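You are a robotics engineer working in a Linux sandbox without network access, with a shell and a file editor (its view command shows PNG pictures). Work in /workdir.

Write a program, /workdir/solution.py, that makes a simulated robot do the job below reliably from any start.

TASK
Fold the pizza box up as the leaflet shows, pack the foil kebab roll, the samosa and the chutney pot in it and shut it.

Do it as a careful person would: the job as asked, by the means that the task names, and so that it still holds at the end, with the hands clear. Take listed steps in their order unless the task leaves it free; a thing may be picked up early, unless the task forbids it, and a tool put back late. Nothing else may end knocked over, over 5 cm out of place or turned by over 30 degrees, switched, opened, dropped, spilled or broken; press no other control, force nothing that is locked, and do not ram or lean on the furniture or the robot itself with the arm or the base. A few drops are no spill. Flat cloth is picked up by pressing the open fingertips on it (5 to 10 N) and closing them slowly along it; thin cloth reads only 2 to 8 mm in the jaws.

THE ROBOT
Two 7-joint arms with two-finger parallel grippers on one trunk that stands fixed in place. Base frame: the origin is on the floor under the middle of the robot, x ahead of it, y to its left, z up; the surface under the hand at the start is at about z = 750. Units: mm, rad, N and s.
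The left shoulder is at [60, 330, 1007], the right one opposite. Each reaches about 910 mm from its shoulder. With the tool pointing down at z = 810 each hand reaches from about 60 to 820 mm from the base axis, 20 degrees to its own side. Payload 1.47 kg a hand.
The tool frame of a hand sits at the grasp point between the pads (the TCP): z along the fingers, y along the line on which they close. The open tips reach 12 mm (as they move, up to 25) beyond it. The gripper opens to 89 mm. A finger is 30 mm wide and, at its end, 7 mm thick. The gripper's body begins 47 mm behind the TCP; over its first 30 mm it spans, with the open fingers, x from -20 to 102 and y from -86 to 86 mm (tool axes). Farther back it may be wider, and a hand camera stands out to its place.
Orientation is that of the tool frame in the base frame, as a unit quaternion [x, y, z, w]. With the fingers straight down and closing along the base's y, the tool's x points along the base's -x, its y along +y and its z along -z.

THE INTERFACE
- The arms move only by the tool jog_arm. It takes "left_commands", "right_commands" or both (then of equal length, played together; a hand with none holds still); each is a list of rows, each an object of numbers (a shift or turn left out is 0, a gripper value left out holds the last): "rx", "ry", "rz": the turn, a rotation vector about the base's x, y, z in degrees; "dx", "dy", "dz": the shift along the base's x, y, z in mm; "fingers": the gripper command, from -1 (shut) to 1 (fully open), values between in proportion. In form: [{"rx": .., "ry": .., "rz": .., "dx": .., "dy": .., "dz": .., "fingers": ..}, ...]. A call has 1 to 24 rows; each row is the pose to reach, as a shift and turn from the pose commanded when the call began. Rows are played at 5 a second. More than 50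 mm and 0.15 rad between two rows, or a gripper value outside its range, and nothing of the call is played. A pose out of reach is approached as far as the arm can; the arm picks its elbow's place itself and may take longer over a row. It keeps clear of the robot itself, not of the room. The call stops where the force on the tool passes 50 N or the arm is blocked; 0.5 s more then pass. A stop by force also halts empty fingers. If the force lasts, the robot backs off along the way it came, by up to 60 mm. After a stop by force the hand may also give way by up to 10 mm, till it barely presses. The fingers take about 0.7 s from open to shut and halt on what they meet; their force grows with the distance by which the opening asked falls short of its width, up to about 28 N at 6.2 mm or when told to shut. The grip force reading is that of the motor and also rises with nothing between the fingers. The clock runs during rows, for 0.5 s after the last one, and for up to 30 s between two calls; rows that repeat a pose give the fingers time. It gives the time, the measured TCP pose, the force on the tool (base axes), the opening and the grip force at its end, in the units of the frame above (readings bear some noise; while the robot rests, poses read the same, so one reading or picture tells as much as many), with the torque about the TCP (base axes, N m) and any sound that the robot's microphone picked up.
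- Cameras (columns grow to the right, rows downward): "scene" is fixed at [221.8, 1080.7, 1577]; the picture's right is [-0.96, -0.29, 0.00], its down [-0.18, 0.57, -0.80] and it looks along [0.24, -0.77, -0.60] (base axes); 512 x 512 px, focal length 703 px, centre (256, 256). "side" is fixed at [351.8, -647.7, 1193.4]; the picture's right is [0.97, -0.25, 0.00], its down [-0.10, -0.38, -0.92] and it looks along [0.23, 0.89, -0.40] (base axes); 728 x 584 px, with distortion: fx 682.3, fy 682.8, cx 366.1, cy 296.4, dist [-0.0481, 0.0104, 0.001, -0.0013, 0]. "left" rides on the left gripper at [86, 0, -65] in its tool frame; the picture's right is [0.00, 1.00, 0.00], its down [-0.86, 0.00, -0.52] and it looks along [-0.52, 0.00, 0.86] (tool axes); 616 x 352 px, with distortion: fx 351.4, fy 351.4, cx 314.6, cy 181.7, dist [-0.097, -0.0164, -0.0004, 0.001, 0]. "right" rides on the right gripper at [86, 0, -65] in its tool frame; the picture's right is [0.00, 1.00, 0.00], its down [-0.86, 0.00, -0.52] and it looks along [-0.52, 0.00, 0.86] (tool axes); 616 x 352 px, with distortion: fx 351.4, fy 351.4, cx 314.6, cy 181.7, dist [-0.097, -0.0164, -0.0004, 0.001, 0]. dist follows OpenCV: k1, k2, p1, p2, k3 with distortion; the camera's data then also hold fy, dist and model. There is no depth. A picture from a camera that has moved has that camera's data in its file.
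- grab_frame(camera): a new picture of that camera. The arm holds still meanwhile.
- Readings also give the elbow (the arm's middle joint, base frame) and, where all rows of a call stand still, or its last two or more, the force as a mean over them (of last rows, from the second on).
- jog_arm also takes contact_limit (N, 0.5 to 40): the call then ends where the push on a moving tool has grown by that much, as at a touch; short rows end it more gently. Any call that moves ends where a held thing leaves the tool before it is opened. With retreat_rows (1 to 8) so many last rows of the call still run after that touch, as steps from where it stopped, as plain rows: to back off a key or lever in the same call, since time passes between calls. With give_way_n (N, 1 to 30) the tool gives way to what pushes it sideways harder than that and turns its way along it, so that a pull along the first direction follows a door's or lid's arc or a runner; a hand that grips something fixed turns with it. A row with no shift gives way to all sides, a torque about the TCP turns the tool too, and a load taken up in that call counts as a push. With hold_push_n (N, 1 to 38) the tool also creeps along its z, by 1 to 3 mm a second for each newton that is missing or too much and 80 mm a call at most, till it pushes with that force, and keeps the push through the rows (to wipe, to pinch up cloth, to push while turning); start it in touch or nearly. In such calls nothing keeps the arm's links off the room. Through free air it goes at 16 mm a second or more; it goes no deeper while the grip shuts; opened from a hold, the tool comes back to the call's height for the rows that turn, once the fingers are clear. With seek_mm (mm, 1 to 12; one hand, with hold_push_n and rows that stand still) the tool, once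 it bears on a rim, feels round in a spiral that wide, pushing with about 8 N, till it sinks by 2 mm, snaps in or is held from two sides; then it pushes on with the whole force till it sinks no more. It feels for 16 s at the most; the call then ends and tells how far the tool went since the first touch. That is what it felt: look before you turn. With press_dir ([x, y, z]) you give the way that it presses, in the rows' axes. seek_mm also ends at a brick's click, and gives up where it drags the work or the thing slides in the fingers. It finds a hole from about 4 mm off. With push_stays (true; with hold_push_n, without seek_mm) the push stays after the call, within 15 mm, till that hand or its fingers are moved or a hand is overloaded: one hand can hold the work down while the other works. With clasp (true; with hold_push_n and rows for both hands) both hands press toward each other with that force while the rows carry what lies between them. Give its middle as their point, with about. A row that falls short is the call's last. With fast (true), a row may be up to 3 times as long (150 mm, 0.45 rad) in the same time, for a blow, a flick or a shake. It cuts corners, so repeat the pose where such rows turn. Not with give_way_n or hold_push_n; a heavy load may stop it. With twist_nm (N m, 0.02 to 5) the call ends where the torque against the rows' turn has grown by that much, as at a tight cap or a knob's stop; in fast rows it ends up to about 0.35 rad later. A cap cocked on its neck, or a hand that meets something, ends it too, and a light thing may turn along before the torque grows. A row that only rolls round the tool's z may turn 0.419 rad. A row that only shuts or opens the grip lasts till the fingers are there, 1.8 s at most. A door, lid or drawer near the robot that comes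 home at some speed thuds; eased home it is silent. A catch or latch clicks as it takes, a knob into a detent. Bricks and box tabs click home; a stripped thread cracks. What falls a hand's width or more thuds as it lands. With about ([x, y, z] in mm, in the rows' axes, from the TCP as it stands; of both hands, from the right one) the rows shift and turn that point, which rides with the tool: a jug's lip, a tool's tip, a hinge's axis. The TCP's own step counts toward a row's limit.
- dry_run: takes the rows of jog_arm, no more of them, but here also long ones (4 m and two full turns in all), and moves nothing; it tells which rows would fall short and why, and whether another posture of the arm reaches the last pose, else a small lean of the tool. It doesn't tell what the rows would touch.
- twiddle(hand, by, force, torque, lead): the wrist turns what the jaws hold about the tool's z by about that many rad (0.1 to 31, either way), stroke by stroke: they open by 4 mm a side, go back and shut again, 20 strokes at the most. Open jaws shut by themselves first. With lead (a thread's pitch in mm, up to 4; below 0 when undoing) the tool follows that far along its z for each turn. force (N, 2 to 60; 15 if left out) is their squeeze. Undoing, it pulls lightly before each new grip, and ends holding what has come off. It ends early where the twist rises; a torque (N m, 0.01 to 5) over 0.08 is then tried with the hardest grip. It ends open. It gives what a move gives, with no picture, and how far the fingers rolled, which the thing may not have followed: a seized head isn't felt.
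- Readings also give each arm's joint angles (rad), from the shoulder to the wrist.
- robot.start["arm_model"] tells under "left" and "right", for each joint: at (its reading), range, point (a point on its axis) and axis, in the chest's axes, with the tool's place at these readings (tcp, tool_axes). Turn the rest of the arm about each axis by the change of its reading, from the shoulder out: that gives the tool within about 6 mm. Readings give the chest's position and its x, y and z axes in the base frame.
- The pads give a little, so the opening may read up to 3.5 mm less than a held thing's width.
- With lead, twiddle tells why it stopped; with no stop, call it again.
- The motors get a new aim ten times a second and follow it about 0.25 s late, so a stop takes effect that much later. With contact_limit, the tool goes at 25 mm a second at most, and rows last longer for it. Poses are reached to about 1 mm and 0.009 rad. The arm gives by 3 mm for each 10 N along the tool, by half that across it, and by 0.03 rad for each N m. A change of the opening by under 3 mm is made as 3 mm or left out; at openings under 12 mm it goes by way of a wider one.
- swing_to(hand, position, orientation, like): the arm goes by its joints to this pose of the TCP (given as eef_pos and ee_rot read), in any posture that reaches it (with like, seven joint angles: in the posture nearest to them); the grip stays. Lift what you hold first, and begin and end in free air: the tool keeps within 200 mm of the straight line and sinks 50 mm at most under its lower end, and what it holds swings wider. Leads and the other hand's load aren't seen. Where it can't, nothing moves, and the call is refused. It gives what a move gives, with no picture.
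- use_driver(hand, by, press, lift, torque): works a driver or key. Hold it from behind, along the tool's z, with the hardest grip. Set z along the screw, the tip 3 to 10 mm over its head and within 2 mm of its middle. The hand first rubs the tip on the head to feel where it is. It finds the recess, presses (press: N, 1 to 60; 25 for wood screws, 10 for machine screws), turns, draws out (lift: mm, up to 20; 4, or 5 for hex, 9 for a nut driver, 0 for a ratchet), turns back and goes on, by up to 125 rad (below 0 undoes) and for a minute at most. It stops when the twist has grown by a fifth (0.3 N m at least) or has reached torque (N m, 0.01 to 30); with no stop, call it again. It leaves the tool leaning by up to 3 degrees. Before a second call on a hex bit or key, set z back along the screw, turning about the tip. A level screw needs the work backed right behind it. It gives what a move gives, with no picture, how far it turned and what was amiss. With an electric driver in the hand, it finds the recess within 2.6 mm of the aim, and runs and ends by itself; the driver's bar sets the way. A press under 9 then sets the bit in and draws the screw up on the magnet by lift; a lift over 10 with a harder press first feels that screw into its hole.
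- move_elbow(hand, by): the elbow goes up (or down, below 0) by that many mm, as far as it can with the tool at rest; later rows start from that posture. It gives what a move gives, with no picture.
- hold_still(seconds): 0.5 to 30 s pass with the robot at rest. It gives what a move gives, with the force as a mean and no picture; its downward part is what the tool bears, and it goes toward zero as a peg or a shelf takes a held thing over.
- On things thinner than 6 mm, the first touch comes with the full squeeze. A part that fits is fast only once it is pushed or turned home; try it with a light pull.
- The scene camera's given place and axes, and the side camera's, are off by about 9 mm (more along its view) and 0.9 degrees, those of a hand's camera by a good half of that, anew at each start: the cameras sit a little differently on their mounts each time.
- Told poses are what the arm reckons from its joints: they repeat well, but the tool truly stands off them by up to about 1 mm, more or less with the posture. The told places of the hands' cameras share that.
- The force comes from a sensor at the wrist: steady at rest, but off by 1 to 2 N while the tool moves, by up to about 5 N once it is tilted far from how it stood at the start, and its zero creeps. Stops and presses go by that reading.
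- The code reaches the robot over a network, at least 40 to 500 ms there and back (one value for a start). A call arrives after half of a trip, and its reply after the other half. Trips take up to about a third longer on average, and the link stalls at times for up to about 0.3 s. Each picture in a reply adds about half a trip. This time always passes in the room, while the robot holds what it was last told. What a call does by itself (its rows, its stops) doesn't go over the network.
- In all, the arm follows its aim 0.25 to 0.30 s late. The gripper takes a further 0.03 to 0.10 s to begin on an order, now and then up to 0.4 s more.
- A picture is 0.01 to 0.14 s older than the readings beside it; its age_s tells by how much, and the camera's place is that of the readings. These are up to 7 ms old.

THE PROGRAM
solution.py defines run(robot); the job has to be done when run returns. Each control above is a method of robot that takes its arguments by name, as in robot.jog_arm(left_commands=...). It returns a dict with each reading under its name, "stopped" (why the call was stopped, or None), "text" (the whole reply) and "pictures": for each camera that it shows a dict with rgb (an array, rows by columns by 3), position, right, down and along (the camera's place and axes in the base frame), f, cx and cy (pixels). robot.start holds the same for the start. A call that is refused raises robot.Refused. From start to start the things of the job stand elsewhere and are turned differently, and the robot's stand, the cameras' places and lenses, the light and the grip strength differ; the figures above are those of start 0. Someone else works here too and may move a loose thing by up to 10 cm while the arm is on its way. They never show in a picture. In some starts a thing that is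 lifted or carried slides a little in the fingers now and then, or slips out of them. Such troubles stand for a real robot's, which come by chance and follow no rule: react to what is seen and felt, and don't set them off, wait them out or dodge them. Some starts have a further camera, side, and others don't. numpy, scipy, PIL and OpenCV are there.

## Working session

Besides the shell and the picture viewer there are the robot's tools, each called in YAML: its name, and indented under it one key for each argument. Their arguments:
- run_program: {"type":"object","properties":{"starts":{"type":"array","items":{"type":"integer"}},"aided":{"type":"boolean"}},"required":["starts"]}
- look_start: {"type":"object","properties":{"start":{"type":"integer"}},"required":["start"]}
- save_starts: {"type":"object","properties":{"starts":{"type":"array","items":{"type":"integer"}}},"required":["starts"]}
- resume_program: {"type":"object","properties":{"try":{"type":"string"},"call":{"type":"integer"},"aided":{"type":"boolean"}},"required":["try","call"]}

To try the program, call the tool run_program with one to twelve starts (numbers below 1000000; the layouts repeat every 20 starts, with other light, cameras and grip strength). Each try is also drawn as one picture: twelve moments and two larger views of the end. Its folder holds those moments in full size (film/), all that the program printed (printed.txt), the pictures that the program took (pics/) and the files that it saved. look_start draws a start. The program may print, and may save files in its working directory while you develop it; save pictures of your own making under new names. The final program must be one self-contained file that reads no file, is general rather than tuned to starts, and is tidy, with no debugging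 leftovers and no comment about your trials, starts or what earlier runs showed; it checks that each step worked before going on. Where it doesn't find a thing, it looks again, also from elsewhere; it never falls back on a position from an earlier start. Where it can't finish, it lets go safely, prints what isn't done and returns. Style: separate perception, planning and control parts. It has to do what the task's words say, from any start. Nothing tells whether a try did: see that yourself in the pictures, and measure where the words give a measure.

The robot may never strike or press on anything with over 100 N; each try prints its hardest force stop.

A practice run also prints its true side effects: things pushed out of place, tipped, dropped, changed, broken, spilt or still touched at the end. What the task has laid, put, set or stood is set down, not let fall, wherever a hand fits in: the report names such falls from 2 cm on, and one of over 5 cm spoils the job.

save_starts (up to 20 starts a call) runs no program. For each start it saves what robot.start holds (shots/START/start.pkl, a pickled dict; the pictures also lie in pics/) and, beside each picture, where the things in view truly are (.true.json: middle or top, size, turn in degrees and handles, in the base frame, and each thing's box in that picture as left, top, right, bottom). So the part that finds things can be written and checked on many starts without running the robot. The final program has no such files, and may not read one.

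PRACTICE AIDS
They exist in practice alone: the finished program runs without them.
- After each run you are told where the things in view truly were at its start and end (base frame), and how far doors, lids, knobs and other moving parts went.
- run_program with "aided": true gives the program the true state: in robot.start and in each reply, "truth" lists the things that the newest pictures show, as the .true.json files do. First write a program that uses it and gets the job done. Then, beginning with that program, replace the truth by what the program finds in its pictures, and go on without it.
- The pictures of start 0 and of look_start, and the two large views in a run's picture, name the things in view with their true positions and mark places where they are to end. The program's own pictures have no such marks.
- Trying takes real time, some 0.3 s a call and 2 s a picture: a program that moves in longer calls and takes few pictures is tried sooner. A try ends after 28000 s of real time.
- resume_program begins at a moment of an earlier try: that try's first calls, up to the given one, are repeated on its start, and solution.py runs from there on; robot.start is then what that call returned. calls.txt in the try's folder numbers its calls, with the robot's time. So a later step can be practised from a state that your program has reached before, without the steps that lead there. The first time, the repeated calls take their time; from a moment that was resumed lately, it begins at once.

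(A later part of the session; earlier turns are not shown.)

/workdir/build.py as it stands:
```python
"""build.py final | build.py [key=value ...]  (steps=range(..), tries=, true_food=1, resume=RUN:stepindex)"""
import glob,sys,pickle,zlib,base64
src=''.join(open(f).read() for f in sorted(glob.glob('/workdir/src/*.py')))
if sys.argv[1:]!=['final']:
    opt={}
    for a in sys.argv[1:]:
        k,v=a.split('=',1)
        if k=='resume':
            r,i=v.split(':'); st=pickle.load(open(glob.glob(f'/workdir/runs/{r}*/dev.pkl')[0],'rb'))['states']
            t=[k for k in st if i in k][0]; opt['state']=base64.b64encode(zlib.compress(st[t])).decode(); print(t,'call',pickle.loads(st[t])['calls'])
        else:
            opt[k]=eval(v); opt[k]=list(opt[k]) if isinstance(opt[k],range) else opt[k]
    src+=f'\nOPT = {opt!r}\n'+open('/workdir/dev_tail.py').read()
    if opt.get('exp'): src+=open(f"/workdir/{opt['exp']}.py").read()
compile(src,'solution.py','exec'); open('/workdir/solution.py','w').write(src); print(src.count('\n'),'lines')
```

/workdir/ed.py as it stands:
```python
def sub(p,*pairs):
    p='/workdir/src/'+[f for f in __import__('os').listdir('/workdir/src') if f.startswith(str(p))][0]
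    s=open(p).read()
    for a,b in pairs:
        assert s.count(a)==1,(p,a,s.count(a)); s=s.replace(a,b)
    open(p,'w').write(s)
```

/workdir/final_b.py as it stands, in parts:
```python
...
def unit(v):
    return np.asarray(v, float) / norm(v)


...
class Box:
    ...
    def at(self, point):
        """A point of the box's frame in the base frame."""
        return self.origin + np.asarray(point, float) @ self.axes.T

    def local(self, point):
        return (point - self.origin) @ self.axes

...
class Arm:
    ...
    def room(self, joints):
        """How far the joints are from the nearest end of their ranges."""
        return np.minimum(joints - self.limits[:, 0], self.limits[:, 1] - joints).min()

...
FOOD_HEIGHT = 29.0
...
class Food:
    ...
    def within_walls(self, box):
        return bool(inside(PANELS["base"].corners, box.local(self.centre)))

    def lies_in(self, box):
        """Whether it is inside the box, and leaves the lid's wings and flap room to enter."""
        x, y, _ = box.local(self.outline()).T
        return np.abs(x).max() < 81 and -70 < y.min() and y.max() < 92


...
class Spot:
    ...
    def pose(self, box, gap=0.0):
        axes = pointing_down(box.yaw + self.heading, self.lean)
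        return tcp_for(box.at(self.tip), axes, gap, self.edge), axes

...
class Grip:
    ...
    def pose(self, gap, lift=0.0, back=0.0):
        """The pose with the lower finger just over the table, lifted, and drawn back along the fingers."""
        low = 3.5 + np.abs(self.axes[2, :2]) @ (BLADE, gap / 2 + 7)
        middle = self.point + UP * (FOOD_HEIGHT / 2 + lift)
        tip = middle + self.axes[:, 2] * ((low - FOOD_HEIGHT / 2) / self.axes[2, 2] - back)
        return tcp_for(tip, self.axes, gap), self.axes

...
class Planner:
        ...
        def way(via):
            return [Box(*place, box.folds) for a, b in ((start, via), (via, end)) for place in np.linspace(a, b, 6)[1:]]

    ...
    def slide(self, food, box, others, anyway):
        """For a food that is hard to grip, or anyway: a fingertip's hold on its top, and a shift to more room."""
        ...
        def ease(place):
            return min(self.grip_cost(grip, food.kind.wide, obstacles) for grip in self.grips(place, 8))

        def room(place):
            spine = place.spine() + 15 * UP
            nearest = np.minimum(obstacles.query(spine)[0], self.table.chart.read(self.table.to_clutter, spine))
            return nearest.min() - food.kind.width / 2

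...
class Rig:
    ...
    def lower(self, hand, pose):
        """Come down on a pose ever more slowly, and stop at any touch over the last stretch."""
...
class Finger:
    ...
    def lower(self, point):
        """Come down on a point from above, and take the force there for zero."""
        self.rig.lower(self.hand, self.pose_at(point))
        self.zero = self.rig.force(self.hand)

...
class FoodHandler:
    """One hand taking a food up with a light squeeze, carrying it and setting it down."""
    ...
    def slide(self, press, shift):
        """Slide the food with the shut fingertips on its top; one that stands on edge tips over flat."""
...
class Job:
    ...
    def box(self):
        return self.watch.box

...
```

```bash
cd /workdir && grep -o "^  # [0-9]*\|\[\[[^]]*\] [-0-9.]*" runs/078_start51/log.txt | paste - - | uniq -f2 | awk 'NR%9==1' | tr '\n' ';' | tr -s ' \t' ' ' | cut -c1-900; echo; grep -v "^FIT" runs/115_start45/log.txt | sed 's/ ls=[^]]*\]/]/; s/; the commanded.*//; s/ g0.0\/[0-9.]*//' | grep -v " swin .* 1[01][0-9][0-9]\.[0-9 ]*\]" | awk '/FOOD 5 foil/{p=1} p' | grep -v "^FOOD.*\(samosa\|pot\)" | cut -c1-110 | sed -n '1,34p' | awk 'NR<9 || NR%2==0'
```

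```text
 # 3 [[419.0, 198.0, 751.0] 11.0;[[419.0, 198.0, 751.0] 11.0 # 26;[[419.0, 198.0, 751.0] 11.0 # 35;[[420.0, 198.0, 751.0] 11.0 # 44;[[420.0, 198.0, 751.0] 11.0 # 53; # 128 [[439.0, 123.0, 752.0] 0.0;[[447.0, 141.0, 752.0] 0.0 # 141;[[447.0, 141.0, 752.0] 0.0 # 152;[[447.0, 141.0, 751.0] 0.0 # 162;[[447.0, 141.0, 751.0] 0.0 # 173;[[447.0, 141.0, 751.0] 0.0 # 216;[[446.0, 141.0, 752.0] 0.0 # 227;[[446.0, 141.0, 751.0] 0.0 # 237;[[446.0, 141.0, 751.0] 0.0 # 248;[[446.0, 142.0, 751.0] 0.0 # 257;[[446.0, 142.0, 751.0] 0.0 # 266;[[446.0, 141.0, 751.0] 0.0 # 275;[[446.0, 141.0, 751.0] 0.0 # 284;[[446.0, 141.0, 751.0] 0.0 # 293;[[446.0, 141.0, 751.0] 0.0 # 302;[[446.0, 141.0, 751.0] 0.0 # 311;[[446.0, 141.0, 751.0] 0.0 # 320;[[417.0, -128.0, 752.0] 14.0 # 370;[[417.0, -128.0, 752.0] 13.0 # 380;[[417.0, -128.0, 752.0] 13.0 # 391;[[417.0, -128.0, 752.0] 14.0 # 401;[[417.0, -128.0, 752.0] 14.0 # 41

FOOD 5 foil kebab roll s=0.30 [609.  94.] 105 ([607.0, 97.0, 771.0], -68.0, 90)
  # 519 976.6 swin l [449.3  69.1 944.9] F[-1.1  0.3  0.2] [[535.0, 102.0, 751.0] 20.0]
  # 521 978.6 jog_ l [449.5  69.4 945. ] F[-1.1  0.4  0.2] g36.0/0.0 [[535.0, 102.0, 751.0] 20.0]
  # 522 980.1 jog_ l [450.   69.9 883.4] F[-1.6  0.9  0.1] g36.0/0.1 [[535.0, 102.0, 751.0] 20.0]
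  # 523 983.2 jog_ l [449.6  70.4 825.8] F[-1.4  0.3  0.2] g36.0/0.1 [[535.0, 102.0, 751.0] 20.0]
  # 524 986.5 jog_ l [449.5  70.6 793.2] F[-1.2  0.6  0.2] g36.0/0.1 [[535.0, 102.0, 751.0] 20.0]
  # 525 987.9 jog_ l [449.6  70.7 793.3] F[-1.2  0.4  0.2] g2.9/24.8 [[536.0, 102.0, 752.0] 20.0]
  # 526 991.3 jog_ l [413.    9.8 793.4] F[-1.   0.1  0. ] g2.9/24.5 [[503.0, 30.0, 752.0] 12.0]
  # 528 994.2 jog_ l [413.2   9.9 943.8] F[-0.9  0.6  0.3] g30.0/0.0 [[503.0, 30.0, 751.0] 12.0]
  # 531 1000.9 swin l [609.1  93.2 928.3] F[-1.2  1.1 -0.2] [[503.0, 30.0, 751.0] 12.0]
  # 533 1003.1 jog_ l [608.5  93.9 939.9] F[-1.1  0.6 -0.1] [[503.0, 30.0, 751.0] 12.0]
FOOD 9 foil kebab roll s=0.28 [568.5   8.5] 104 ([574.0, 15.0, 771.0], -76.0, 90)
  # 537 1009.2 jog_ l [569.6  12.1 852.2] F[-1.1  0.7  0.3] [[503.0, 30.0, 751.0] 12.0]
  # 539 1013.5 jog_ l [569.5  11.7 818.3] F[-1.2  0.4  0.4] [[503.0, 30.0, 751.0] 12.0]
  # 541 1015.4 jog_ l [569.6  11.6 815.2] F[-1.3  0.2  0.1] [[503.0, 30.0, 751.0] 12.0]
  # 543 1018.1 jog_ l [569.8  11.6 812.1] F[-1.6  0.5  1.1] [[503.0, 30.0, 751.0] 12.0]
  # 545 1020.0 jog_ l [569.6  11.4 809.5] F[-1.9  0.7  3.1] [[503.0, 30.0, 751.0] 12.0]
  # 547 1022.3 jog_ l [576.2  22.3 809.1] F[-2.4 -0.7  2.5] [[503.0, 30.0, 751.0] 12.0]
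  # 549 1024.6 jog_ l [581.   31.7 808.9] F[-2.7 -2.   3.6] [[504.0, 30.0, 751.0] 12.0]
  # 551 1026.9 jog_ l [587.5  43.3 808.4] F[-2.8 -1.5  4.3] [[512.0, 34.0, 751.0] 14.0]
  # 553 1029.2 jog_ l [593.4  54.  808.3] F[-4.  -0.8  4.6] [[519.0, 38.0, 751.0] 15.0]
```

```bash
cd /workdir && grep -n -B1 -A4 "def within_walls" src/*.py && grep -n "^FOOD_HEIGHT\|^WALL\b\|^CARD\|FOOD_HEIGHT =" src/*.py && grep -n "^class Box" -A12 src/20_models.py | head -30; grep -n "def local" -A3 src/20_models.py; grep -n "def at(" -A3 src/20_models.py; grep -n "^KINDS" -A8 src/*.py | cut -c1-170
```

```text
src/35_table.py-131-
src/35_table.py:132:    def within_walls(self, box):
src/35_table.py-133-        return bool(inside(PANELS["base"].corners, box.local(self.centre)))
src/35_table.py-134-
src/35_table.py-135-    def lies_in(self, box):
src/35_table.py-136-        """Whether it is inside the box, and leaves the lid's wings and flap room to enter."""
src/20_models.py:8:CARD = 3.0
src/30_perception.py:7:CARD_COLOUR = vec(0.44, 0.11)
src/35_table.py:103:FOOD_HEIGHT = 29.0
64:class Box:
65-    """Where the box lies and how far each of its creases is folded."""
66-    x: float = 0.0
67-    y: float = 0.0
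68-    yaw: float = 0.0
69-    folds: dict = field(default_factory=dict)
70-
71-    @property
72-    def origin(self):
73-        return vec(self.x, self.y, TABLE)
74-
75-    @property
76-    def axes(self):
83:    def local(self, point):
84-        return (point - self.origin) @ self.axes
85-
86-    def fold(self, name):
79:    def at(self, point):
80-        """A point of the box's frame in the base frame."""
81-        return self.origin + np.asarray(point, float) @ self.axes.T
82-
src/35_table.py:104:KINDS = (
src/35_table.py-105-    Kind("foil kebab roll", rounded(block((-44, 44), (-9, 9), [0]), 9), width=36, period=180, grip_step=180,
src/35_table.py-106-         look=foil_look, look_height=24, holds=(30.5,), berth=(38, 20)),
src/35_table.py-107-    Kind("samosa", rounded([(-22, -12.7, 0), (22, -12.7, 0), (0, 25.4, 0)], 5.5), width=49, period=120, grip_step=60,
src/35_table.py-108-         look=pastry_look, look_height=14, holds=(45.8, 42.7), berth=(-35, 45)),
src/35_table.py-109-    Kind("chutney pot", rounded([(0, 0, 0)], 25.5), width=51, period=15, grip_step=30,
src/35_table.py-110-         look=pot_look, look_height=26, holds=(46,), berth=(-35, -25)),
src/35_table.py-111-)
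src/35_table.py-112-
```

```bash
cd /workdir && cp -r src src_b && python3 - <<'E'
from ed import sub
sub('52', ("if not food.lies_in(self.box)])", "if not food.within_walls(self.box)])"))
sub('20', ('''    def fold(self, name):''', '''    def clear_of_rim(self, point):
        """The nearest point within the walls on which a fingertip can come down."""
        return self.at(np.clip(self.local(point), (-70, -62, -np.inf), (70, 70, np.inf)))

    def fold(self, name):'''))
sub('40', ('''            if least > length / 50 and min(map(room, way)) > min(room(food) - 1, 8):
''', '''            if food.within_walls(box) and not way[-1].lies_in(box):
                continue
            if least > length / 50 and min(map(room, way)) > min(room(food) - 1, 8):
'''))
sub('55', ('''        rig, hand = self.rig, self.hand
        rig.lower(hand, press.pose(0, self.kind.width + 6))
''', '''        rig, hand = self.rig, self.hand
        highest = 2 * FOOD_HEIGHT + 8       # one food may lie on another
        rig.lower(hand, press.pose(0, highest))
'''), ("for _ in np.arange(FOOD_HEIGHT - 18, self.kind.width, 1.5):", "for _ in np.arange(FOOD_HEIGHT - 12, highest, 1.5):"))
sub('60', ("if not any(food.lies_in(self.box) for food in watch.foods.values()):", "if not any(food.within_walls(self.box) for food in watch.foods.values()):"),
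('''                fallen = False
                FoodHandler(rig, press.hand, kind).slide(replace(press, point=food.centre + 4 * unit(shift)), shift)
''', '''                fallen, point = False, food.centre + 4 * unit(shift)
                if food.within_walls(self.box):
                    point = self.box.clear_of_rim(point)
                FoodHandler(rig, press.hand, kind).slide(replace(press, point=point), shift)
'''))
E
python3 build.py 'steps=[10]' tries=4 after_drop=501 "resume=078_start45:pack the foil kebab roll"
```

```text
pack the foil kebab roll call 471
2245 lines
```

resume_program:
  try: "078_start45"
  call: 501
  aided: true

```text
start 45: the program ran to its end; ended at 1219 s after 189 calls; force stops 0; side effects: none; picture: runs/119_start45/film.png
truly, at the start (base frame, mm): pizza box middle [582.0, 154.0, 751.0], turned 32.0 degrees; foil kebab roll middle [801.0, 7.0, 764.0], turned -83.0 degrees; pizza box inside top [581.0, 155.0, 753.0], turned 32.0 degrees; samosa middle [788.0, 146.0, 764.0], turned 152.0 degrees; chutney pot middle [665.0, -122.0, 764.0], turned -65.0 degrees; toothpick holder middle [479.0, -211.0, 764.0], turned -46.0 degrees; holder cap middle [455.0, -234.0, 764.0], turned -49.0 degrees; pizza box left back ear middle [416.0, 194.0, 751.0], turned to 0.0 degrees (shut 90.0, open 0.0); pizza box left lid wing middle [359.0, 303.0, 751.0], turned to 0.0 degrees (shut 90.0, open 0.0); pizza box back wall middle [516.0, 258.0, 751.0], turned to 0.0 degrees (shut 90.0, open 0.0); pizza box left side middle [482.0, 91.0, 751.0], turned to 0.0 degrees (shut 90.0, open 0.0); pizza box left front ear middle [547.0, -13.0, 751.0], turned to -0.0 degrees (shut 90.0, open 0.0); pizza box lid middle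 [452.0, 358.0, 751.0], turned to 0.0 degrees (shut 90.0, open 0.0); peach saucer middle [645.0, -245.0, 761.0], turned -90.0 degrees; curry plate middle [496.0, -367.0, 764.0], turned -50.0 degrees; pizza box right back ear middle [616.0, 321.0, 751.0], turned to 0.0 degrees (shut 90.0, open 0.0)
truly, at the end (base frame, mm): pizza box middle [535.0, 102.0, 751.0], turned 20.0 degrees; foil kebab roll middle [563.0, 129.0, 771.0], turned -59.0 degrees; pizza box inside top [534.0, 104.0, 753.0], turned 20.0 degrees; samosa middle [788.0, 146.0, 764.0], turned 152.0 degrees; chutney pot middle [665.0, -122.0, 764.0], turned -65.0 degrees; pizza box lid flap middle [434.0, 380.0, 874.0], turned to 99.8 degrees (shut 90.0, open 0.0); pizza box left lid wing middle [364.0, 277.0, 831.0], turned to 46.7 degrees (shut 90.0, open 0.0); pizza box lid middle [458.0, 315.0, 816.0], turned to -1.0 degrees (shut 90.0, open 0.0); pizza box right lid wing middle [554.0, 346.0, 832.0], turned to 49.1 degrees (shut 90.0, open 0.0); holder cap middle [455.0, -234.0, 764.0], turned -49.0 degrees; toothpick holder middle [479.0, -211.0, 764.0], turned -46.0 degrees; pizza box left back ear middle [444.0, 171.0, 778.0], turned to 85.3 degrees (shut 90.0, open 0.0); curry plate middle [496.0, -367.0, 764.0], turned -50.0 degrees; pizza box back wall middle [494.0, 215.0, 764.0], turned to 27.1 degrees (shut 90.0, open 0.0); pizza box right back ear middle [561.0, 213.0, 778.0], turned to 86.6 degrees (shut 90.0, open 0.0); jug lid middle [682.0, -452.0, 970.0], turned 28.0 degrees
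truly, parts that move: pizza box left back ear turns from 90 (shut) to 0 (open) degrees: 0 at the start, 0 to 85.3 on the way, 85.3 at the end; pizza box left lid wing turns from 90 (shut) to 0 (open) degrees: 0 at the start, 0 to 46.7 on the way, 46.7 at the end; pizza box back wall turns from 90 (shut) to 0 (open) degrees: 0 at the start, 0 to 27.2 on the way, 27.1 at the end; pizza box left side turns from 90 (shut) to 0 (open) degrees: 0 at the start, 0 to 90.1 on the way, 90.1 at the end; pizza box left front ear turns from 90 (shut) to 0 (open) degrees: -0 at the start, -0 to -0 on the way, -0 at the end; pizza box lid turns from 90 (shut) to 0 (open) degrees: 0 at the start, -1 to 0 on the way, -1 at the end; pizza box right back ear turns from 90 (shut) to 0 (open) degrees: 0 at the start, 0 to 86.7 on the way, 86.6 at the end; pizza box right side turns from 90 (shut) to 0 (open) degrees: 89.9 at the start, 89.9 to 89.9 on the way, 89.9 at the end
Setback in the step 'pack the foil kebab roll': test drop
Setback in the step 'pack the foil kebab roll': the foil kebab roll is not in the fingers
Setback in the step 'pack the foil kebab roll': the foil kebab roll is not in the fingers
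The box is packed and shut.
```

```bash
cd /workdir && python3 build.py 'steps=[11]' tries=4 after_drop=587 "resume=078_start48:pack the samosa"
```

```text
pack the samosa call 572
2245 lines
```

resume_program:
  try: "078_start48"
  call: 587
  aided: true

```text
start 48: the program ran to its end; ended at 1336 s after 218 calls; force stops 0; side effects: samosa was dropped, not set down; samosa was let fall 6 cm into its place; picture: runs/120_start48/film.png
truly, at the start (base frame, mm): pizza box middle [491.0, -8.0, 751.0], turned -5.0 degrees; foil kebab roll middle [718.0, 53.0, 764.0], turned -102.0 degrees; pizza box inside top [492.0, -6.0, 753.0], turned -5.0 degrees; samosa middle [730.0, 182.0, 764.0], turned -40.0 degrees; chutney pot middle [715.0, -194.0, 764.0], turned 100.0 degrees; pizza box left back ear middle [384.0, 124.0, 751.0], turned to 0.0 degrees (shut 90.0, open 0.0); pizza box left lid wing middle [405.0, 245.0, 751.0], turned to 0.0 degrees (shut 90.0, open 0.0); pizza box back wall middle [502.0, 115.0, 751.0], turned to 0.0 degrees (shut 90.0, open 0.0); pizza box lid middle [512.0, 232.0, 751.0], turned to 0.0 degrees (shut 90.0, open 0.0); toothpick holder middle [429.0, -261.0, 764.0], turned -46.0 degrees; holder cap middle [404.0, -284.0, 764.0], turned -49.0 degrees; pizza box inner wall middle [476.0, -190.0, 751.0], turned to -0.0 degrees (shut 90.0, open 0.0); pizza box wall top middle [478.0, -161.0, 751.0], turned to -0.0 degrees (shut 90.0, open 0.0); pizza box front wall middle [481.0, -131.0, 751.0], turned to -0.0 degrees (shut 90.0, open 0.0); pizza box left front ear middle [363.0, -120.0, 751.0], turned to -0.0 degrees (shut 90.0, open 0.0); pizza box left side middle [374.0, 2.0, 751.0], turned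 to 0.0 degrees (shut 90.0, open 0.0)
truly, at the end (base frame, mm): pizza box middle [469.0, 3.0, 751.0], turned 11.0 degrees; foil kebab roll middle [503.0, 30.0, 767.0], turned -79.0 degrees; pizza box inside top [469.0, 4.0, 753.0], turned 11.0 degrees; samosa middle [412.0, 41.0, 768.0], turned -76.0 degrees; chutney pot middle [715.0, -194.0, 764.0], turned 100.0 degrees; pizza box lid flap middle [410.0, 295.0, 870.0], turned to 98.5 degrees (shut 90.0, open 0.0); pizza box left lid wing middle [325.0, 202.0, 828.0], turned to 46.1 degrees (shut 90.0, open 0.0); pizza box lid middle [424.0, 226.0, 813.0], turned to -1.0 degrees (shut 90.0, open 0.0); holder cap middle [404.0, -284.0, 764.0], turned -49.0 degrees; pizza box right lid wing middle [523.0, 242.0, 829.0], turned to 50.3 degrees (shut 90.0, open 0.0); toothpick holder middle [429.0, -261.0, 764.0], turned -46.0 degrees; pizza box left front ear middle [427.0, -101.0, 778.0], turned to 89.6 degrees (shut 90.0, open 0.0); pizza box wall top middle [488.0, -89.0, 804.0], turned to 93.6 degrees (shut 90.0, open 0.0); curry plate middle [446.0, -417.0, 764.0], turned -50.0 degrees; pizza box front wall middle [489.0, -92.0, 778.0], turned to 89.5 degrees (shut 90.0, open 0.0); pizza box inner wall middle [487.0, -85.0, 778.0], turned to 85.6 degrees (shut 90.0, open 0.0)
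truly, parts that move: pizza box left back ear turns from 90 (shut) to 0 (open) degrees: 0 at the start, 0 to 85.8 on the way, 85.8 at the end; pizza box left lid wing turns from 90 (shut) to 0 (open) degrees: 0 at the start, 0 to 46.1 on the way, 46.1 at the end; pizza box back wall turns from 90 (shut) to 0 (open) degrees: 0 at the start, 0 to 26.3 on the way, 26 at the end; pizza box lid turns from 90 (shut) to 0 (open) degrees: 0 at the start, -1 to 0 on the way, -1 at the end; pizza box inner wall turns from 90 (shut) to 0 (open) degrees: -0 at the start, -0 to 85.6 on the way, 85.6 at the end; pizza box wall top turns from 90 (shut) to 0 (open) degrees: -0 at the start, -0 to 93.7 on the way, 93.6 at the end; pizza box front wall turns from 90 (shut) to 0 (open) degrees: -0 at the start, -0 to 89.5 on the way, 89.5 at the end; pizza box left front ear turns from 90 (shut) to 0 (open) degrees: -0 at the start, -0 to 89.6 on the way, 89.6 at the end
Setback in the step 'pack the samosa': test drop
The box is packed and shut.
```

```bash
cd /workdir && python3 build.py 'steps=[11]' tries=4 after_drop=585 "resume=078_start54:pack the samosa"
```

```text
pack the samosa call 571
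2245 lines
```

resume_program:
  try: "078_start54"
  call: 585
  aided: true

```text
start 54: the program ran to its end; ended at 1374 s after 115 calls; force stops 0; side effects: samosa was let fall 4 cm into its place; picture: runs/121_start54/film.png
truly, at the start (base frame, mm): pizza box middle [439.0, -134.0, 751.0], turned 19.0 degrees; foil kebab roll middle [678.0, -57.0, 764.0], turned -90.0 degrees; pizza box inside top [438.0, -133.0, 753.0], turned 19.0 degrees; samosa middle [635.0, 132.0, 764.0], turned 44.0 degrees; chutney pot middle [671.0, -293.0, 764.0], turned 99.0 degrees; pizza box right lid wing middle [461.0, 132.0, 751.0], turned to 0.0 degrees (shut 90.0, open 0.0); pizza box lid middle [360.0, 94.0, 751.0], turned to 0.0 degrees (shut 90.0, open 0.0); pizza box right back ear middle [511.0, 20.0, 751.0], turned to 0.0 degrees (shut 90.0, open 0.0); pizza box back wall middle [399.0, -18.0, 751.0], turned to -0.0 degrees (shut 90.0, open 0.0); pizza box lid flap middle [323.0, 201.0, 751.0], turned to 0.0 degrees (shut 90.0, open 0.0); pizza box left lid wing middle [257.0, 62.0, 751.0], turned to 0.0 degrees (shut 90.0, open 0.0); pizza box left front ear middle [367.0, -288.0, 751.0], turned to -0.0 degrees (shut 90.0, open 0.0); toothpick holder middle [379.0, -361.0, 764.0], turned -46.0 degrees; pizza box front wall middle [479.0, -251.0, 751.0], turned to -0.0 degrees (shut 90.0, open 0.0); pizza box left side middle [327.0, -173.0, 751.0], turned to 0.0 degrees (shut 90.0, open 0.0); holder cap middle [354.0, -384.0, 764.0], turned -49.0 degrees
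truly, at the end (base frame, mm): pizza box middle [414.0, -46.0, 751.0], turned 8.0 degrees; foil kebab roll middle [448.0, -20.0, 767.0], turned -82.0 degrees; pizza box inside top [414.0, -44.0, 753.0], turned 8.0 degrees; samosa middle [447.0, 24.0, 795.0], turned -175.0 degrees; chutney pot middle [671.0, -293.0, 764.0], turned 99.0 degrees; pizza box lid flap middle [373.0, 253.0, 863.0], turned to 99.9 degrees (shut 90.0, open 0.0); pizza box left lid wing middle [282.0, 165.0, 824.0], turned to 46.3 degrees (shut 90.0, open 0.0); pizza box lid middle [383.0, 182.0, 809.0], turned to -1.3 degrees (shut 90.0, open 0.0); pizza box wall top middle [427.0, -138.0, 804.0], turned to 93.7 degrees (shut 90.0, open 0.0); pizza box right lid wing middle [483.0, 193.0, 825.0], turned to 49.1 degrees (shut 90.0, open 0.0); pizza box left front ear middle [365.0, -147.0, 778.0], turned to 89.6 degrees (shut 90.0, open 0.0); toothpick holder middle [379.0, -361.0, 764.0], turned -46.0 degrees; holder cap middle [354.0, -384.0, 764.0], turned -49.0 degrees; pizza box front wall middle [427.0, -141.0, 778.0], turned to 89.5 degrees (shut 90.0, open 0.0); pizza box inner wall middle [426.0, -134.0, 778.0], turned to 85.5 degrees (shut 90.0, open 0.0); pizza box left side middle [323.0, -58.0, 778.0], turned to 90.0 degrees (shut 90.0, open 0.0)
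truly, parts that move: pizza box right lid wing turns from 90 (shut) to 0 (open) degrees: 0 at the start, 0 to 49.1 on the way, 49.1 at the end; pizza box lid turns from 90 (shut) to 0 (open) degrees: 0 at the start, -1.3 to 0 on the way, -1.3 at the end; pizza box right back ear turns from 90 (shut) to 0 (open) degrees: 0 at the start, 0 to 84 on the way, 84 at the end; pizza box back wall turns from 90 (shut) to 0 (open) degrees: -0 at the start, -0 to 24.1 on the way, 24.1 at the end; pizza box lid flap turns from 90 (shut) to 0 (open) degrees: 0 at the start, 0 to 99.9 on the way, 99.9 at the end; pizza box left lid wing turns from 90 (shut) to 0 (open) degrees: 0 at the start, 0 to 46.3 on the way, 46.3 at the end; pizza box left front ear turns from 90 (shut) to 0 (open) degrees: -0 at the start, -0 to 89.6 on the way, 89.6 at the end; pizza box front wall turns from 90 (shut) to 0 (open) degrees: -0 at the start, -0 to 89.5 on the way, 89.5 at the end
Setback in the step 'pack the samosa': test drop
Setback in the step 'pack the samosa': the samosa was lost from sight
Setback in the step 'pack the samosa': stopped in row 7 (right hand): the force on the tool changed by as much as was asked; the commanded pose now lies on the row's line, as far along as the tool got
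Setback in the step 'pack the samosa': stopped in row 7 (right hand): the force on the tool changed by as much as was asked; the commanded pose now lies on the row's line, as far along as the tool got
Not done: pack the samosa
```

```bash
cd /workdir
f() { grep -v "^FIT" runs/$1/log.txt | sed 's/ \[\[.*\]\]*/ /; s/; the commanded.*//; s/the force on the tool changed by as much as was asked/TOUCH/' | grep -v " swin .* 1[01][0-9][0-9]\.[0-9 ]*\]" | grep -v "^FOOD.*\(roll\|pot\)" | cut -c1-100; }; f 120_start48 | grep -v "g0.0/" | tail -32 | awk 'NR<22 || NR%3==0'; echo; f 121_start54 | grep "FOOD\|SETB\|TOUCH"
```

```text
FOOD 13 samosa s=0.98 [409.3  41.2] 94 ([401.0, 41.0, 768.0], -86.0, 166)
FOOD 14 samosa s=0.98 [405.4  39. ] 94 ([401.0, 41.0, 768.0], -86.0, 166)
FOOD 15 samosa s=0.95 [406.6  44.5] 92 ([401.0, 41.0, 768.0], -86.0, 166)
  # 771 1282.5 jog_ r [389.9  33.2 833.4] F[ 0.4  0.6 -0.2] g71.3/0.1 
FOOD 16 samosa s=0.62 [408.7  43.7] 88 ([401.0, 41.0, 768.0], -86.0, 166)
  # 773 1285.0 jog_ r [389.2  32.9 940.4] F[0.4 0.1 0.1] g71.3/0.1 
FOOD 17 samosa s=0.97 [409.1  40.1] 97 ([401.0, 41.0, 768.0], -86.0, 166)
  # 777 1294.3 jog_ r [411.1  46.4 826.7] F[ 0.   0.4 -0.1] g71.3/0.1 
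FOOD 18 samosa s=0.93 [414.1  39.4] 92 ([401.0, 41.0, 768.0], -86.0, 166)
  # 779 1296.5 jog_ r [417.1  45.9 826.9] F[ 0.1  0.4 -0.1] g71.3/0.0 
  # 780 1299.2 jog_ r [416.9  45.6 776.3] F[0.  0.6 0.1] g71.3/0.1 
  # 781 1300.3 jog_ r [417.4  45.6 777.3] F[0.  0.4 0.1] g55.9/0.0 
  # 782 1302.0 jog_ r [417.   45.3 777.2] F[ 0.1  0.4 -0.1] g47.5/0.1 
  # 783 1303.0 jog_ r [417.2  45.4 776.8] F[0.1 0.2 0.6] g45.9/5.9 
  # 784 1304.3 jog_ r [416.9  45.3 791.7] F[ 0.1  0.2 -0.4] g45.9/5.8 
  # 785 1305.7 jog_ r [417.3  45.2 851.3] F[ 0.1  0.3 -0.3] g45.9/5.7 
  # 786 1306.6 jog_ r [422.4  46.2 852.2] F[ 0.2  0.3 -0.3] g45.9/5.4 
  # 787 1307.7 jog_ r [427.9  46.3 854.2] F[ 0.1  0.2 -0.3] g45.9/4.9 
  # 789 1311.2 jog_ r [427.5  46.1 795.2] F[ 0.1  0.6 -0.3] g45.9/5.6 
  # 790 1312.2 jog_ r [427.5  46.1 793.7] F[ 0.2  0.4 -0.4] g45.9/5.5 
  # 791 1313.1 jog_ r [427.3  45.8 791.2] F[ 0.   0.3 -0.2] g45.9/5.5 
  # 794 1316.0 jog_ r [427.3  46.2 783.6] F[ 0.2  0.4 -0.2] g45.9/5.5 
  # 797 1319.4 jog_ r [427.3  46.1 778.9] F[0.  0.2 0.1] g61.3/0.1 
  # 800 1323.2 jog_ r [426.8  46.  939.7] F[0.  0.3 0.1] g61.3/0.1 

SETBACK test drop line [2206, 2220] ['logged', 'failing']
FOOD 5 samosa s=0.29 [449.  39.] 22 ([446.0, 24.0, 795.0], -175.0, 0)
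FOOD 6 samosa s=0.75 [439.1  38.5] 63 ([446.0, 24.0, 795.0], -175.0, 0)
FOOD 7 samosa s=0.89 [442.5  20.3] 63 ([446.0, 24.0, 795.0], -175.0, 0)
FOOD 8 samosa s=0.67 [437.8   4.7] 65 ([446.0, 24.0, 795.0], -175.0, 0)
FOOD 9 samosa s=0.80 [440.   47.4] 63 ([446.0, 24.0, 795.0], -175.0, 0)
FOOD 10 samosa s=0.80 [439.3  37.4] 63 ([446.0, 24.0, 795.0], -175.0, 0)
FOOD 11 samosa s=0.89 [442.7  20.7] 63 ([446.0, 24.0, 795.0], -175.0, 0)
FOOD 12 samosa s=0.67 [438.    3.6] 65 ([446.0, 24.0, 795.0], -175.0, 0)
FOOD 13 samosa s=0.79 [440.2  46.3] 63 ([446.0, 24.0, 795.0], -175.0, 0)
SETBACK the samosa was lost from sight line [2206, 2221, 1987, 2022, 2062] ['logged', 'failing', 'pa
FOOD 19 samosa s=0.29 [449.  39.] 22 ([446.0, 24.0, 795.0], -175.0, 0)
FOOD 20 samosa s=0.81 [443.6  37. ] 63 ([446.0, 24.0, 795.0], -175.0, 0)
FOOD 21 samosa s=0.90 [441.   21.8] 63 ([446.0, 24.0, 795.0], -175.0, 0)
FOOD 22 samosa s=0.67 [439.3   3.2] 65 ([446.0, 24.0, 795.0], -175.0, 0)
FOOD 23 samosa s=0.67 [437.6   6.9] 65 ([446.0, 24.0, 795.0], -175.0, 0)
FOOD 24 samosa s=0.80 [441.2  45.1] 63 ([446.0, 24.0, 795.0], -175.0, 0)
FOOD 25 samosa s=0.89 [441.6  20.9] 63 ([446.0, 24.0, 795.0], -175.0, 0)
FOOD 26 samosa s=0.67 [438.4   3.8] 65 ([446.0, 24.0, 795.0], -175.0, 0)
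FOOD 27 samosa s=0.67 [438.2   6. ] 65 ([446.0, 24.0, 795.0], -175.0, 0)
SETBACK stopped in row 7 (right hand): TOUCH
FOOD 33 samosa s=0.31 [451.5  46.5] 94 ([446.0, 24.0, 795.0], -175.0, 0)
FOOD 34 samosa s=0.78 [457.3  20.7] 63 ([446.0, 24.0, 795.0], -175.0, 0)
FOOD 35 samosa s=0.89 [439.7  23.6] 63 ([446.0, 24.0, 795.0], -175.0, 0)
FOOD 36 samosa s=0.70 [444.  14.] 63 ([446.0, 24.0, 795.0], -175.0, 0)
FOOD 37 samosa s=0.67 [434.8   1.3] 65 ([446.0, 24.0, 795.0], -175.0, 0)
FOOD 38 samosa s=0.67 [442.1  11. ] 65 ([446.0, 24.0, 795.0], -175.0, 0)
FOOD 39 samosa s=0.67 [440.3   7.2] 65 ([446.0, 24.0, 795.0], -175.0, 0)
SETBACK stopped in row 7 (right hand): TOUCH
```

```bash
cd /workdir && python3 - <<'E'
from ed import sub
sub('40', ('''        best, least = None, np.inf if anyway else ease(food) - 2.5
''', '''        # A food that seems to overlap something lies or leans on it, and may be slid across it.
        least_room = min(room(food) - 1, 8) if room(food) > -12 else -np.inf
        best, least = None, np.inf if anyway else ease(food) - 2.5
'''), ("min(map(room, way)) > min(room(food) - 1, 8):", "min(map(room, way)) > least_room:"))
E
python3 build.py 'steps=[11]' tries=4 after_drop=585 "resume=078_start54:pack the samosa"
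```

```text
pack the samosa call 571
2247 lines
```

resume_program:
  try: "078_start54"
  call: 585
  aided: true

```text
start 54: the program ran to its end; ended at 1488 s after 186 calls; force stops 0; side effects: none; picture: runs/122_start54/film.png
truly, at the start (base frame, mm): pizza box middle [439.0, -134.0, 751.0], turned 19.0 degrees; foil kebab roll middle [678.0, -57.0, 764.0], turned -90.0 degrees; pizza box inside top [438.0, -133.0, 753.0], turned 19.0 degrees; samosa middle [635.0, 132.0, 764.0], turned 44.0 degrees; chutney pot middle [671.0, -293.0, 764.0], turned 99.0 degrees; pizza box right lid wing middle [461.0, 132.0, 751.0], turned to 0.0 degrees (shut 90.0, open 0.0); pizza box lid middle [360.0, 94.0, 751.0], turned to 0.0 degrees (shut 90.0, open 0.0); pizza box right back ear middle [511.0, 20.0, 751.0], turned to 0.0 degrees (shut 90.0, open 0.0); pizza box back wall middle [399.0, -18.0, 751.0], turned to -0.0 degrees (shut 90.0, open 0.0); pizza box lid flap middle [323.0, 201.0, 751.0], turned to 0.0 degrees (shut 90.0, open 0.0); pizza box left lid wing middle [257.0, 62.0, 751.0], turned to 0.0 degrees (shut 90.0, open 0.0); pizza box left front ear middle [367.0, -288.0, 751.0], turned to -0.0 degrees (shut 90.0, open 0.0); toothpick holder middle [379.0, -361.0, 764.0], turned -46.0 degrees; pizza box front wall middle [479.0, -251.0, 751.0], turned to -0.0 degrees (shut 90.0, open 0.0); pizza box left side middle [327.0, -173.0, 751.0], turned to 0.0 degrees (shut 90.0, open 0.0); holder cap middle [354.0, -384.0, 764.0], turned -49.0 degrees
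truly, at the end (base frame, mm): pizza box middle [414.0, -46.0, 751.0], turned 8.0 degrees; foil kebab roll middle [448.0, -21.0, 767.0], turned -82.0 degrees; pizza box inside top [414.0, -44.0, 753.0], turned 8.0 degrees; samosa middle [374.0, -10.0, 766.0], turned 34.0 degrees; chutney pot middle [671.0, -293.0, 764.0], turned 99.0 degrees; pizza box lid flap middle [372.0, 253.0, 862.0], turned to 99.9 degrees (shut 90.0, open 0.0); pizza box left lid wing middle [282.0, 165.0, 824.0], turned to 46.2 degrees (shut 90.0, open 0.0); pizza box lid middle [382.0, 182.0, 808.0], turned to -1.3 degrees (shut 90.0, open 0.0); pizza box wall top middle [427.0, -138.0, 804.0], turned to 93.7 degrees (shut 90.0, open 0.0); pizza box right lid wing middle [483.0, 193.0, 824.0], turned to 49.1 degrees (shut 90.0, open 0.0); pizza box left front ear middle [365.0, -147.0, 778.0], turned to 89.6 degrees (shut 90.0, open 0.0); toothpick holder middle [379.0, -361.0, 764.0], turned -46.0 degrees; holder cap middle [354.0, -384.0, 764.0], turned -49.0 degrees; pizza box front wall middle [427.0, -142.0, 778.0], turned to 89.5 degrees (shut 90.0, open 0.0); pizza box inner wall middle [426.0, -135.0, 778.0], turned to 85.6 degrees (shut 90.0, open 0.0); pizza box left side middle [323.0, -58.0, 778.0], turned to 90.0 degrees (shut 90.0, open 0.0)
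truly, parts that move: pizza box right lid wing turns from 90 (shut) to 0 (open) degrees: 0 at the start, 0 to 49.1 on the way, 49.1 at the end; pizza box lid turns from 90 (shut) to 0 (open) degrees: 0 at the start, -1.3 to 0 on the way, -1.3 at the end; pizza box right back ear turns from 90 (shut) to 0 (open) degrees: 0 at the start, 0 to 84 on the way, 84 at the end; pizza box back wall turns from 90 (shut) to 0 (open) degrees: -0 at the start, -0 to 24.1 on the way, 24 at the end; pizza box lid flap turns from 90 (shut) to 0 (open) degrees: 0 at the start, 0 to 99.9 on the way, 99.9 at the end; pizza box left lid wing turns from 90 (shut) to 0 (open) degrees: 0 at the start, 0 to 46.3 on the way, 46.2 at the end; pizza box left front ear turns from 90 (shut) to 0 (open) degrees: -0 at the start, -0 to 89.6 on the way, 89.6 at the end; pizza box front wall turns from 90 (shut) to 0 (open) degrees: -0 at the start, -0 to 89.5 on the way, 89.5 at the end
Setback in the step 'pack the samosa': test drop
Setback in the step 'pack the samosa': stopped in row 7 (right hand): the force on the tool changed by as much as was asked; the commanded pose now lies on the row's line, as far along as the tool got
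Setback in the step 'pack the samosa': the samosa is not in the fingers
The box is packed and shut.
```

```bash
cd /workdir && f() { grep -v "^FIT" runs/$1/log.txt | sed 's/ \[\[.*\]\]*/ /; s/; the commanded.*//; s/the force on the tool changed by as much as was asked/TOUCH/' | grep -v " swin .* 1[01][0-9][0-9]\.[0-9 ]*\]" | grep -v "^FOOD.*\(roll\|pot\)" | cut -c1-100; }; f 122_start54 | grep "FOOD\|SETB\|TOUCH" | head -24
```

```text
SETBACK test drop line [2208, 2222] ['logged', 'failing']
FOOD 5 samosa s=0.30 [451.5  46.5] 90 ([446.0, 24.0, 795.0], -175.0, 0)
FOOD 6 samosa s=0.88 [436.5  25.5] 63 ([446.0, 24.0, 795.0], -175.0, 0)
FOOD 7 samosa s=0.83 [448.5  37.5] 63 ([446.0, 24.0, 795.0], -175.0, 0)
FOOD 8 samosa s=0.75 [460.5  24. ] 63 ([446.0, 24.0, 795.0], -175.0, 0)
FOOD 9 samosa s=0.80 [442.5  39. ] 63 ([446.0, 24.0, 795.0], -175.0, 0)
FOOD 10 samosa s=0.87 [439.8  19.4] 63 ([446.0, 24.0, 795.0], -175.0, 0)
FOOD 11 samosa s=0.66 [435.2   0.8] 63 ([446.0, 24.0, 795.0], -175.0, 0)
FOOD 12 samosa s=0.76 [458.5  22.2] 63 ([446.0, 24.0, 795.0], -175.0, 0)
FOOD 13 samosa s=0.65 [442.3  19.2] 65 ([446.0, 24.0, 795.0], -175.0, 0)
FOOD 14 samosa s=0.89 [442.6  23.3] 63 ([446.0, 24.0, 795.0], -175.0, 0)
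FOOD 15 samosa s=0.68 [440.9   7.7] 65 ([446.0, 24.0, 795.0], -175.0, 0)
FOOD 16 samosa s=0.68 [440.6   8.4] 65 ([446.0, 24.0, 795.0], -175.0, 0)
SETBACK stopped in row 7 (right hand): TOUCH
FOOD 22 samosa s=0.29 [451.5  41.5] 38 ([446.0, 24.0, 795.0], -175.0, 0)
FOOD 23 samosa s=0.79 [439.5  32.5] 63 ([446.0, 24.0, 795.0], -175.0, 0)
FOOD 24 samosa s=0.82 [450.  34.] 63 ([446.0, 24.0, 795.0], -175.0, 0)
FOOD 25 samosa s=0.82 [363.7  -5.5] 99 ([370.0, -10.0, 768.0], 41.0, 166)
FOOD 26 samosa s=0.95 [366.7  -7. ] 104 ([370.0, -10.0, 768.0], 41.0, 166)
FOOD 27 samosa s=0.95 [374.2 -11.8] 99 ([377.0, -13.0, 766.0], 40.0, 159)
FOOD 28 samosa s=0.97 [369.   -8.9] 104 ([377.0, -13.0, 766.0], 40.0, 159)
FOOD 29 samosa s=0.93 [374.8 -10.5] 101 ([377.0, -13.0, 766.0], 40.0, 159)
FOOD 30 samosa s=0.72 [383.   -5.3] 92 ([377.0, -13.0, 766.0], 40.0, 159)
FOOD 31 samosa s=0.98 [372.5 -11.7] 99 ([377.0, -13.0, 766.0], 40.0, 159)
```

```bash
cd /workdir && python3 build.py final && md5sum solution.py final_b.py && wc -l solution.py && awk 'length>120' solution.py | head && python3 -m py_compile solution.py && diff final_b.py solution.py
```

```text
2140 lines
58867d531a9ed746d469ff0daaac93c3  solution.py
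407fa80ffc30df5762147a021e2a4b9f  final_b.py
2140 solution.py
180a181,184
>     def clear_of_rim(self, point):
>         """The nearest point within the walls on which a fingertip can come down."""
>         return self.at(np.clip(self.local(point), (-70, -62, -np.inf), (70, 70, np.inf)))
> 
1095a1100,1101
>         # A food that seems to overlap something lies or leans on it, and may be slid across it.
>         least_room = min(room(food) - 1, 8) if room(food) > -12 else -np.inf
1100c1106,1108
<             if least > length / 50 and min(map(room, way)) > min(room(food) - 1, 8):
---
>             if food.within_walls(box) and not way[-1].lies_in(box):
>                 continue
>             if least > length / 50 and min(map(room, way)) > least_room:
1356c1364
<         self.table = Table(views, self.box, [food for food in self.foods.values() if not food.lies_in(self.box)])
---
>         self.table = Table(views, self.box, [food for food in self.foods.values() if not food.within_walls(self.box)])
1697c1705,1706
<         rig.lower(hand, press.pose(0, self.kind.width + 6))
---
>         highest = 2 * FOOD_HEIGHT + 8       # one food may lie on another
>         rig.lower(hand, press.pose(0, highest))
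1703c1712
<         for _ in np.arange(FOOD_HEIGHT - 18, self.kind.width, 1.5):
---
>         for _ in np.arange(FOOD_HEIGHT - 12, highest, 1.5):
1977c1986
<                 if not any(food.lies_in(self.box) for food in watch.foods.values()):
---
>                 if not any(food.within_walls(self.box) for food in watch.foods.values()):
2005,2006c2014,2017
<                 fallen = False
<                 FoodHandler(rig, press.hand, kind).slide(replace(press, point=food.centre + 4 * unit(shift)), shift)
---
>                 fallen, point = False, food.centre + 4 * unit(shift)
>                 if food.within_walls(self.box):
>                     point = self.box.clear_of_rim(point)
>                 FoodHandler(rig, press.hand, kind).slide(replace(press, point=point), shift)
```

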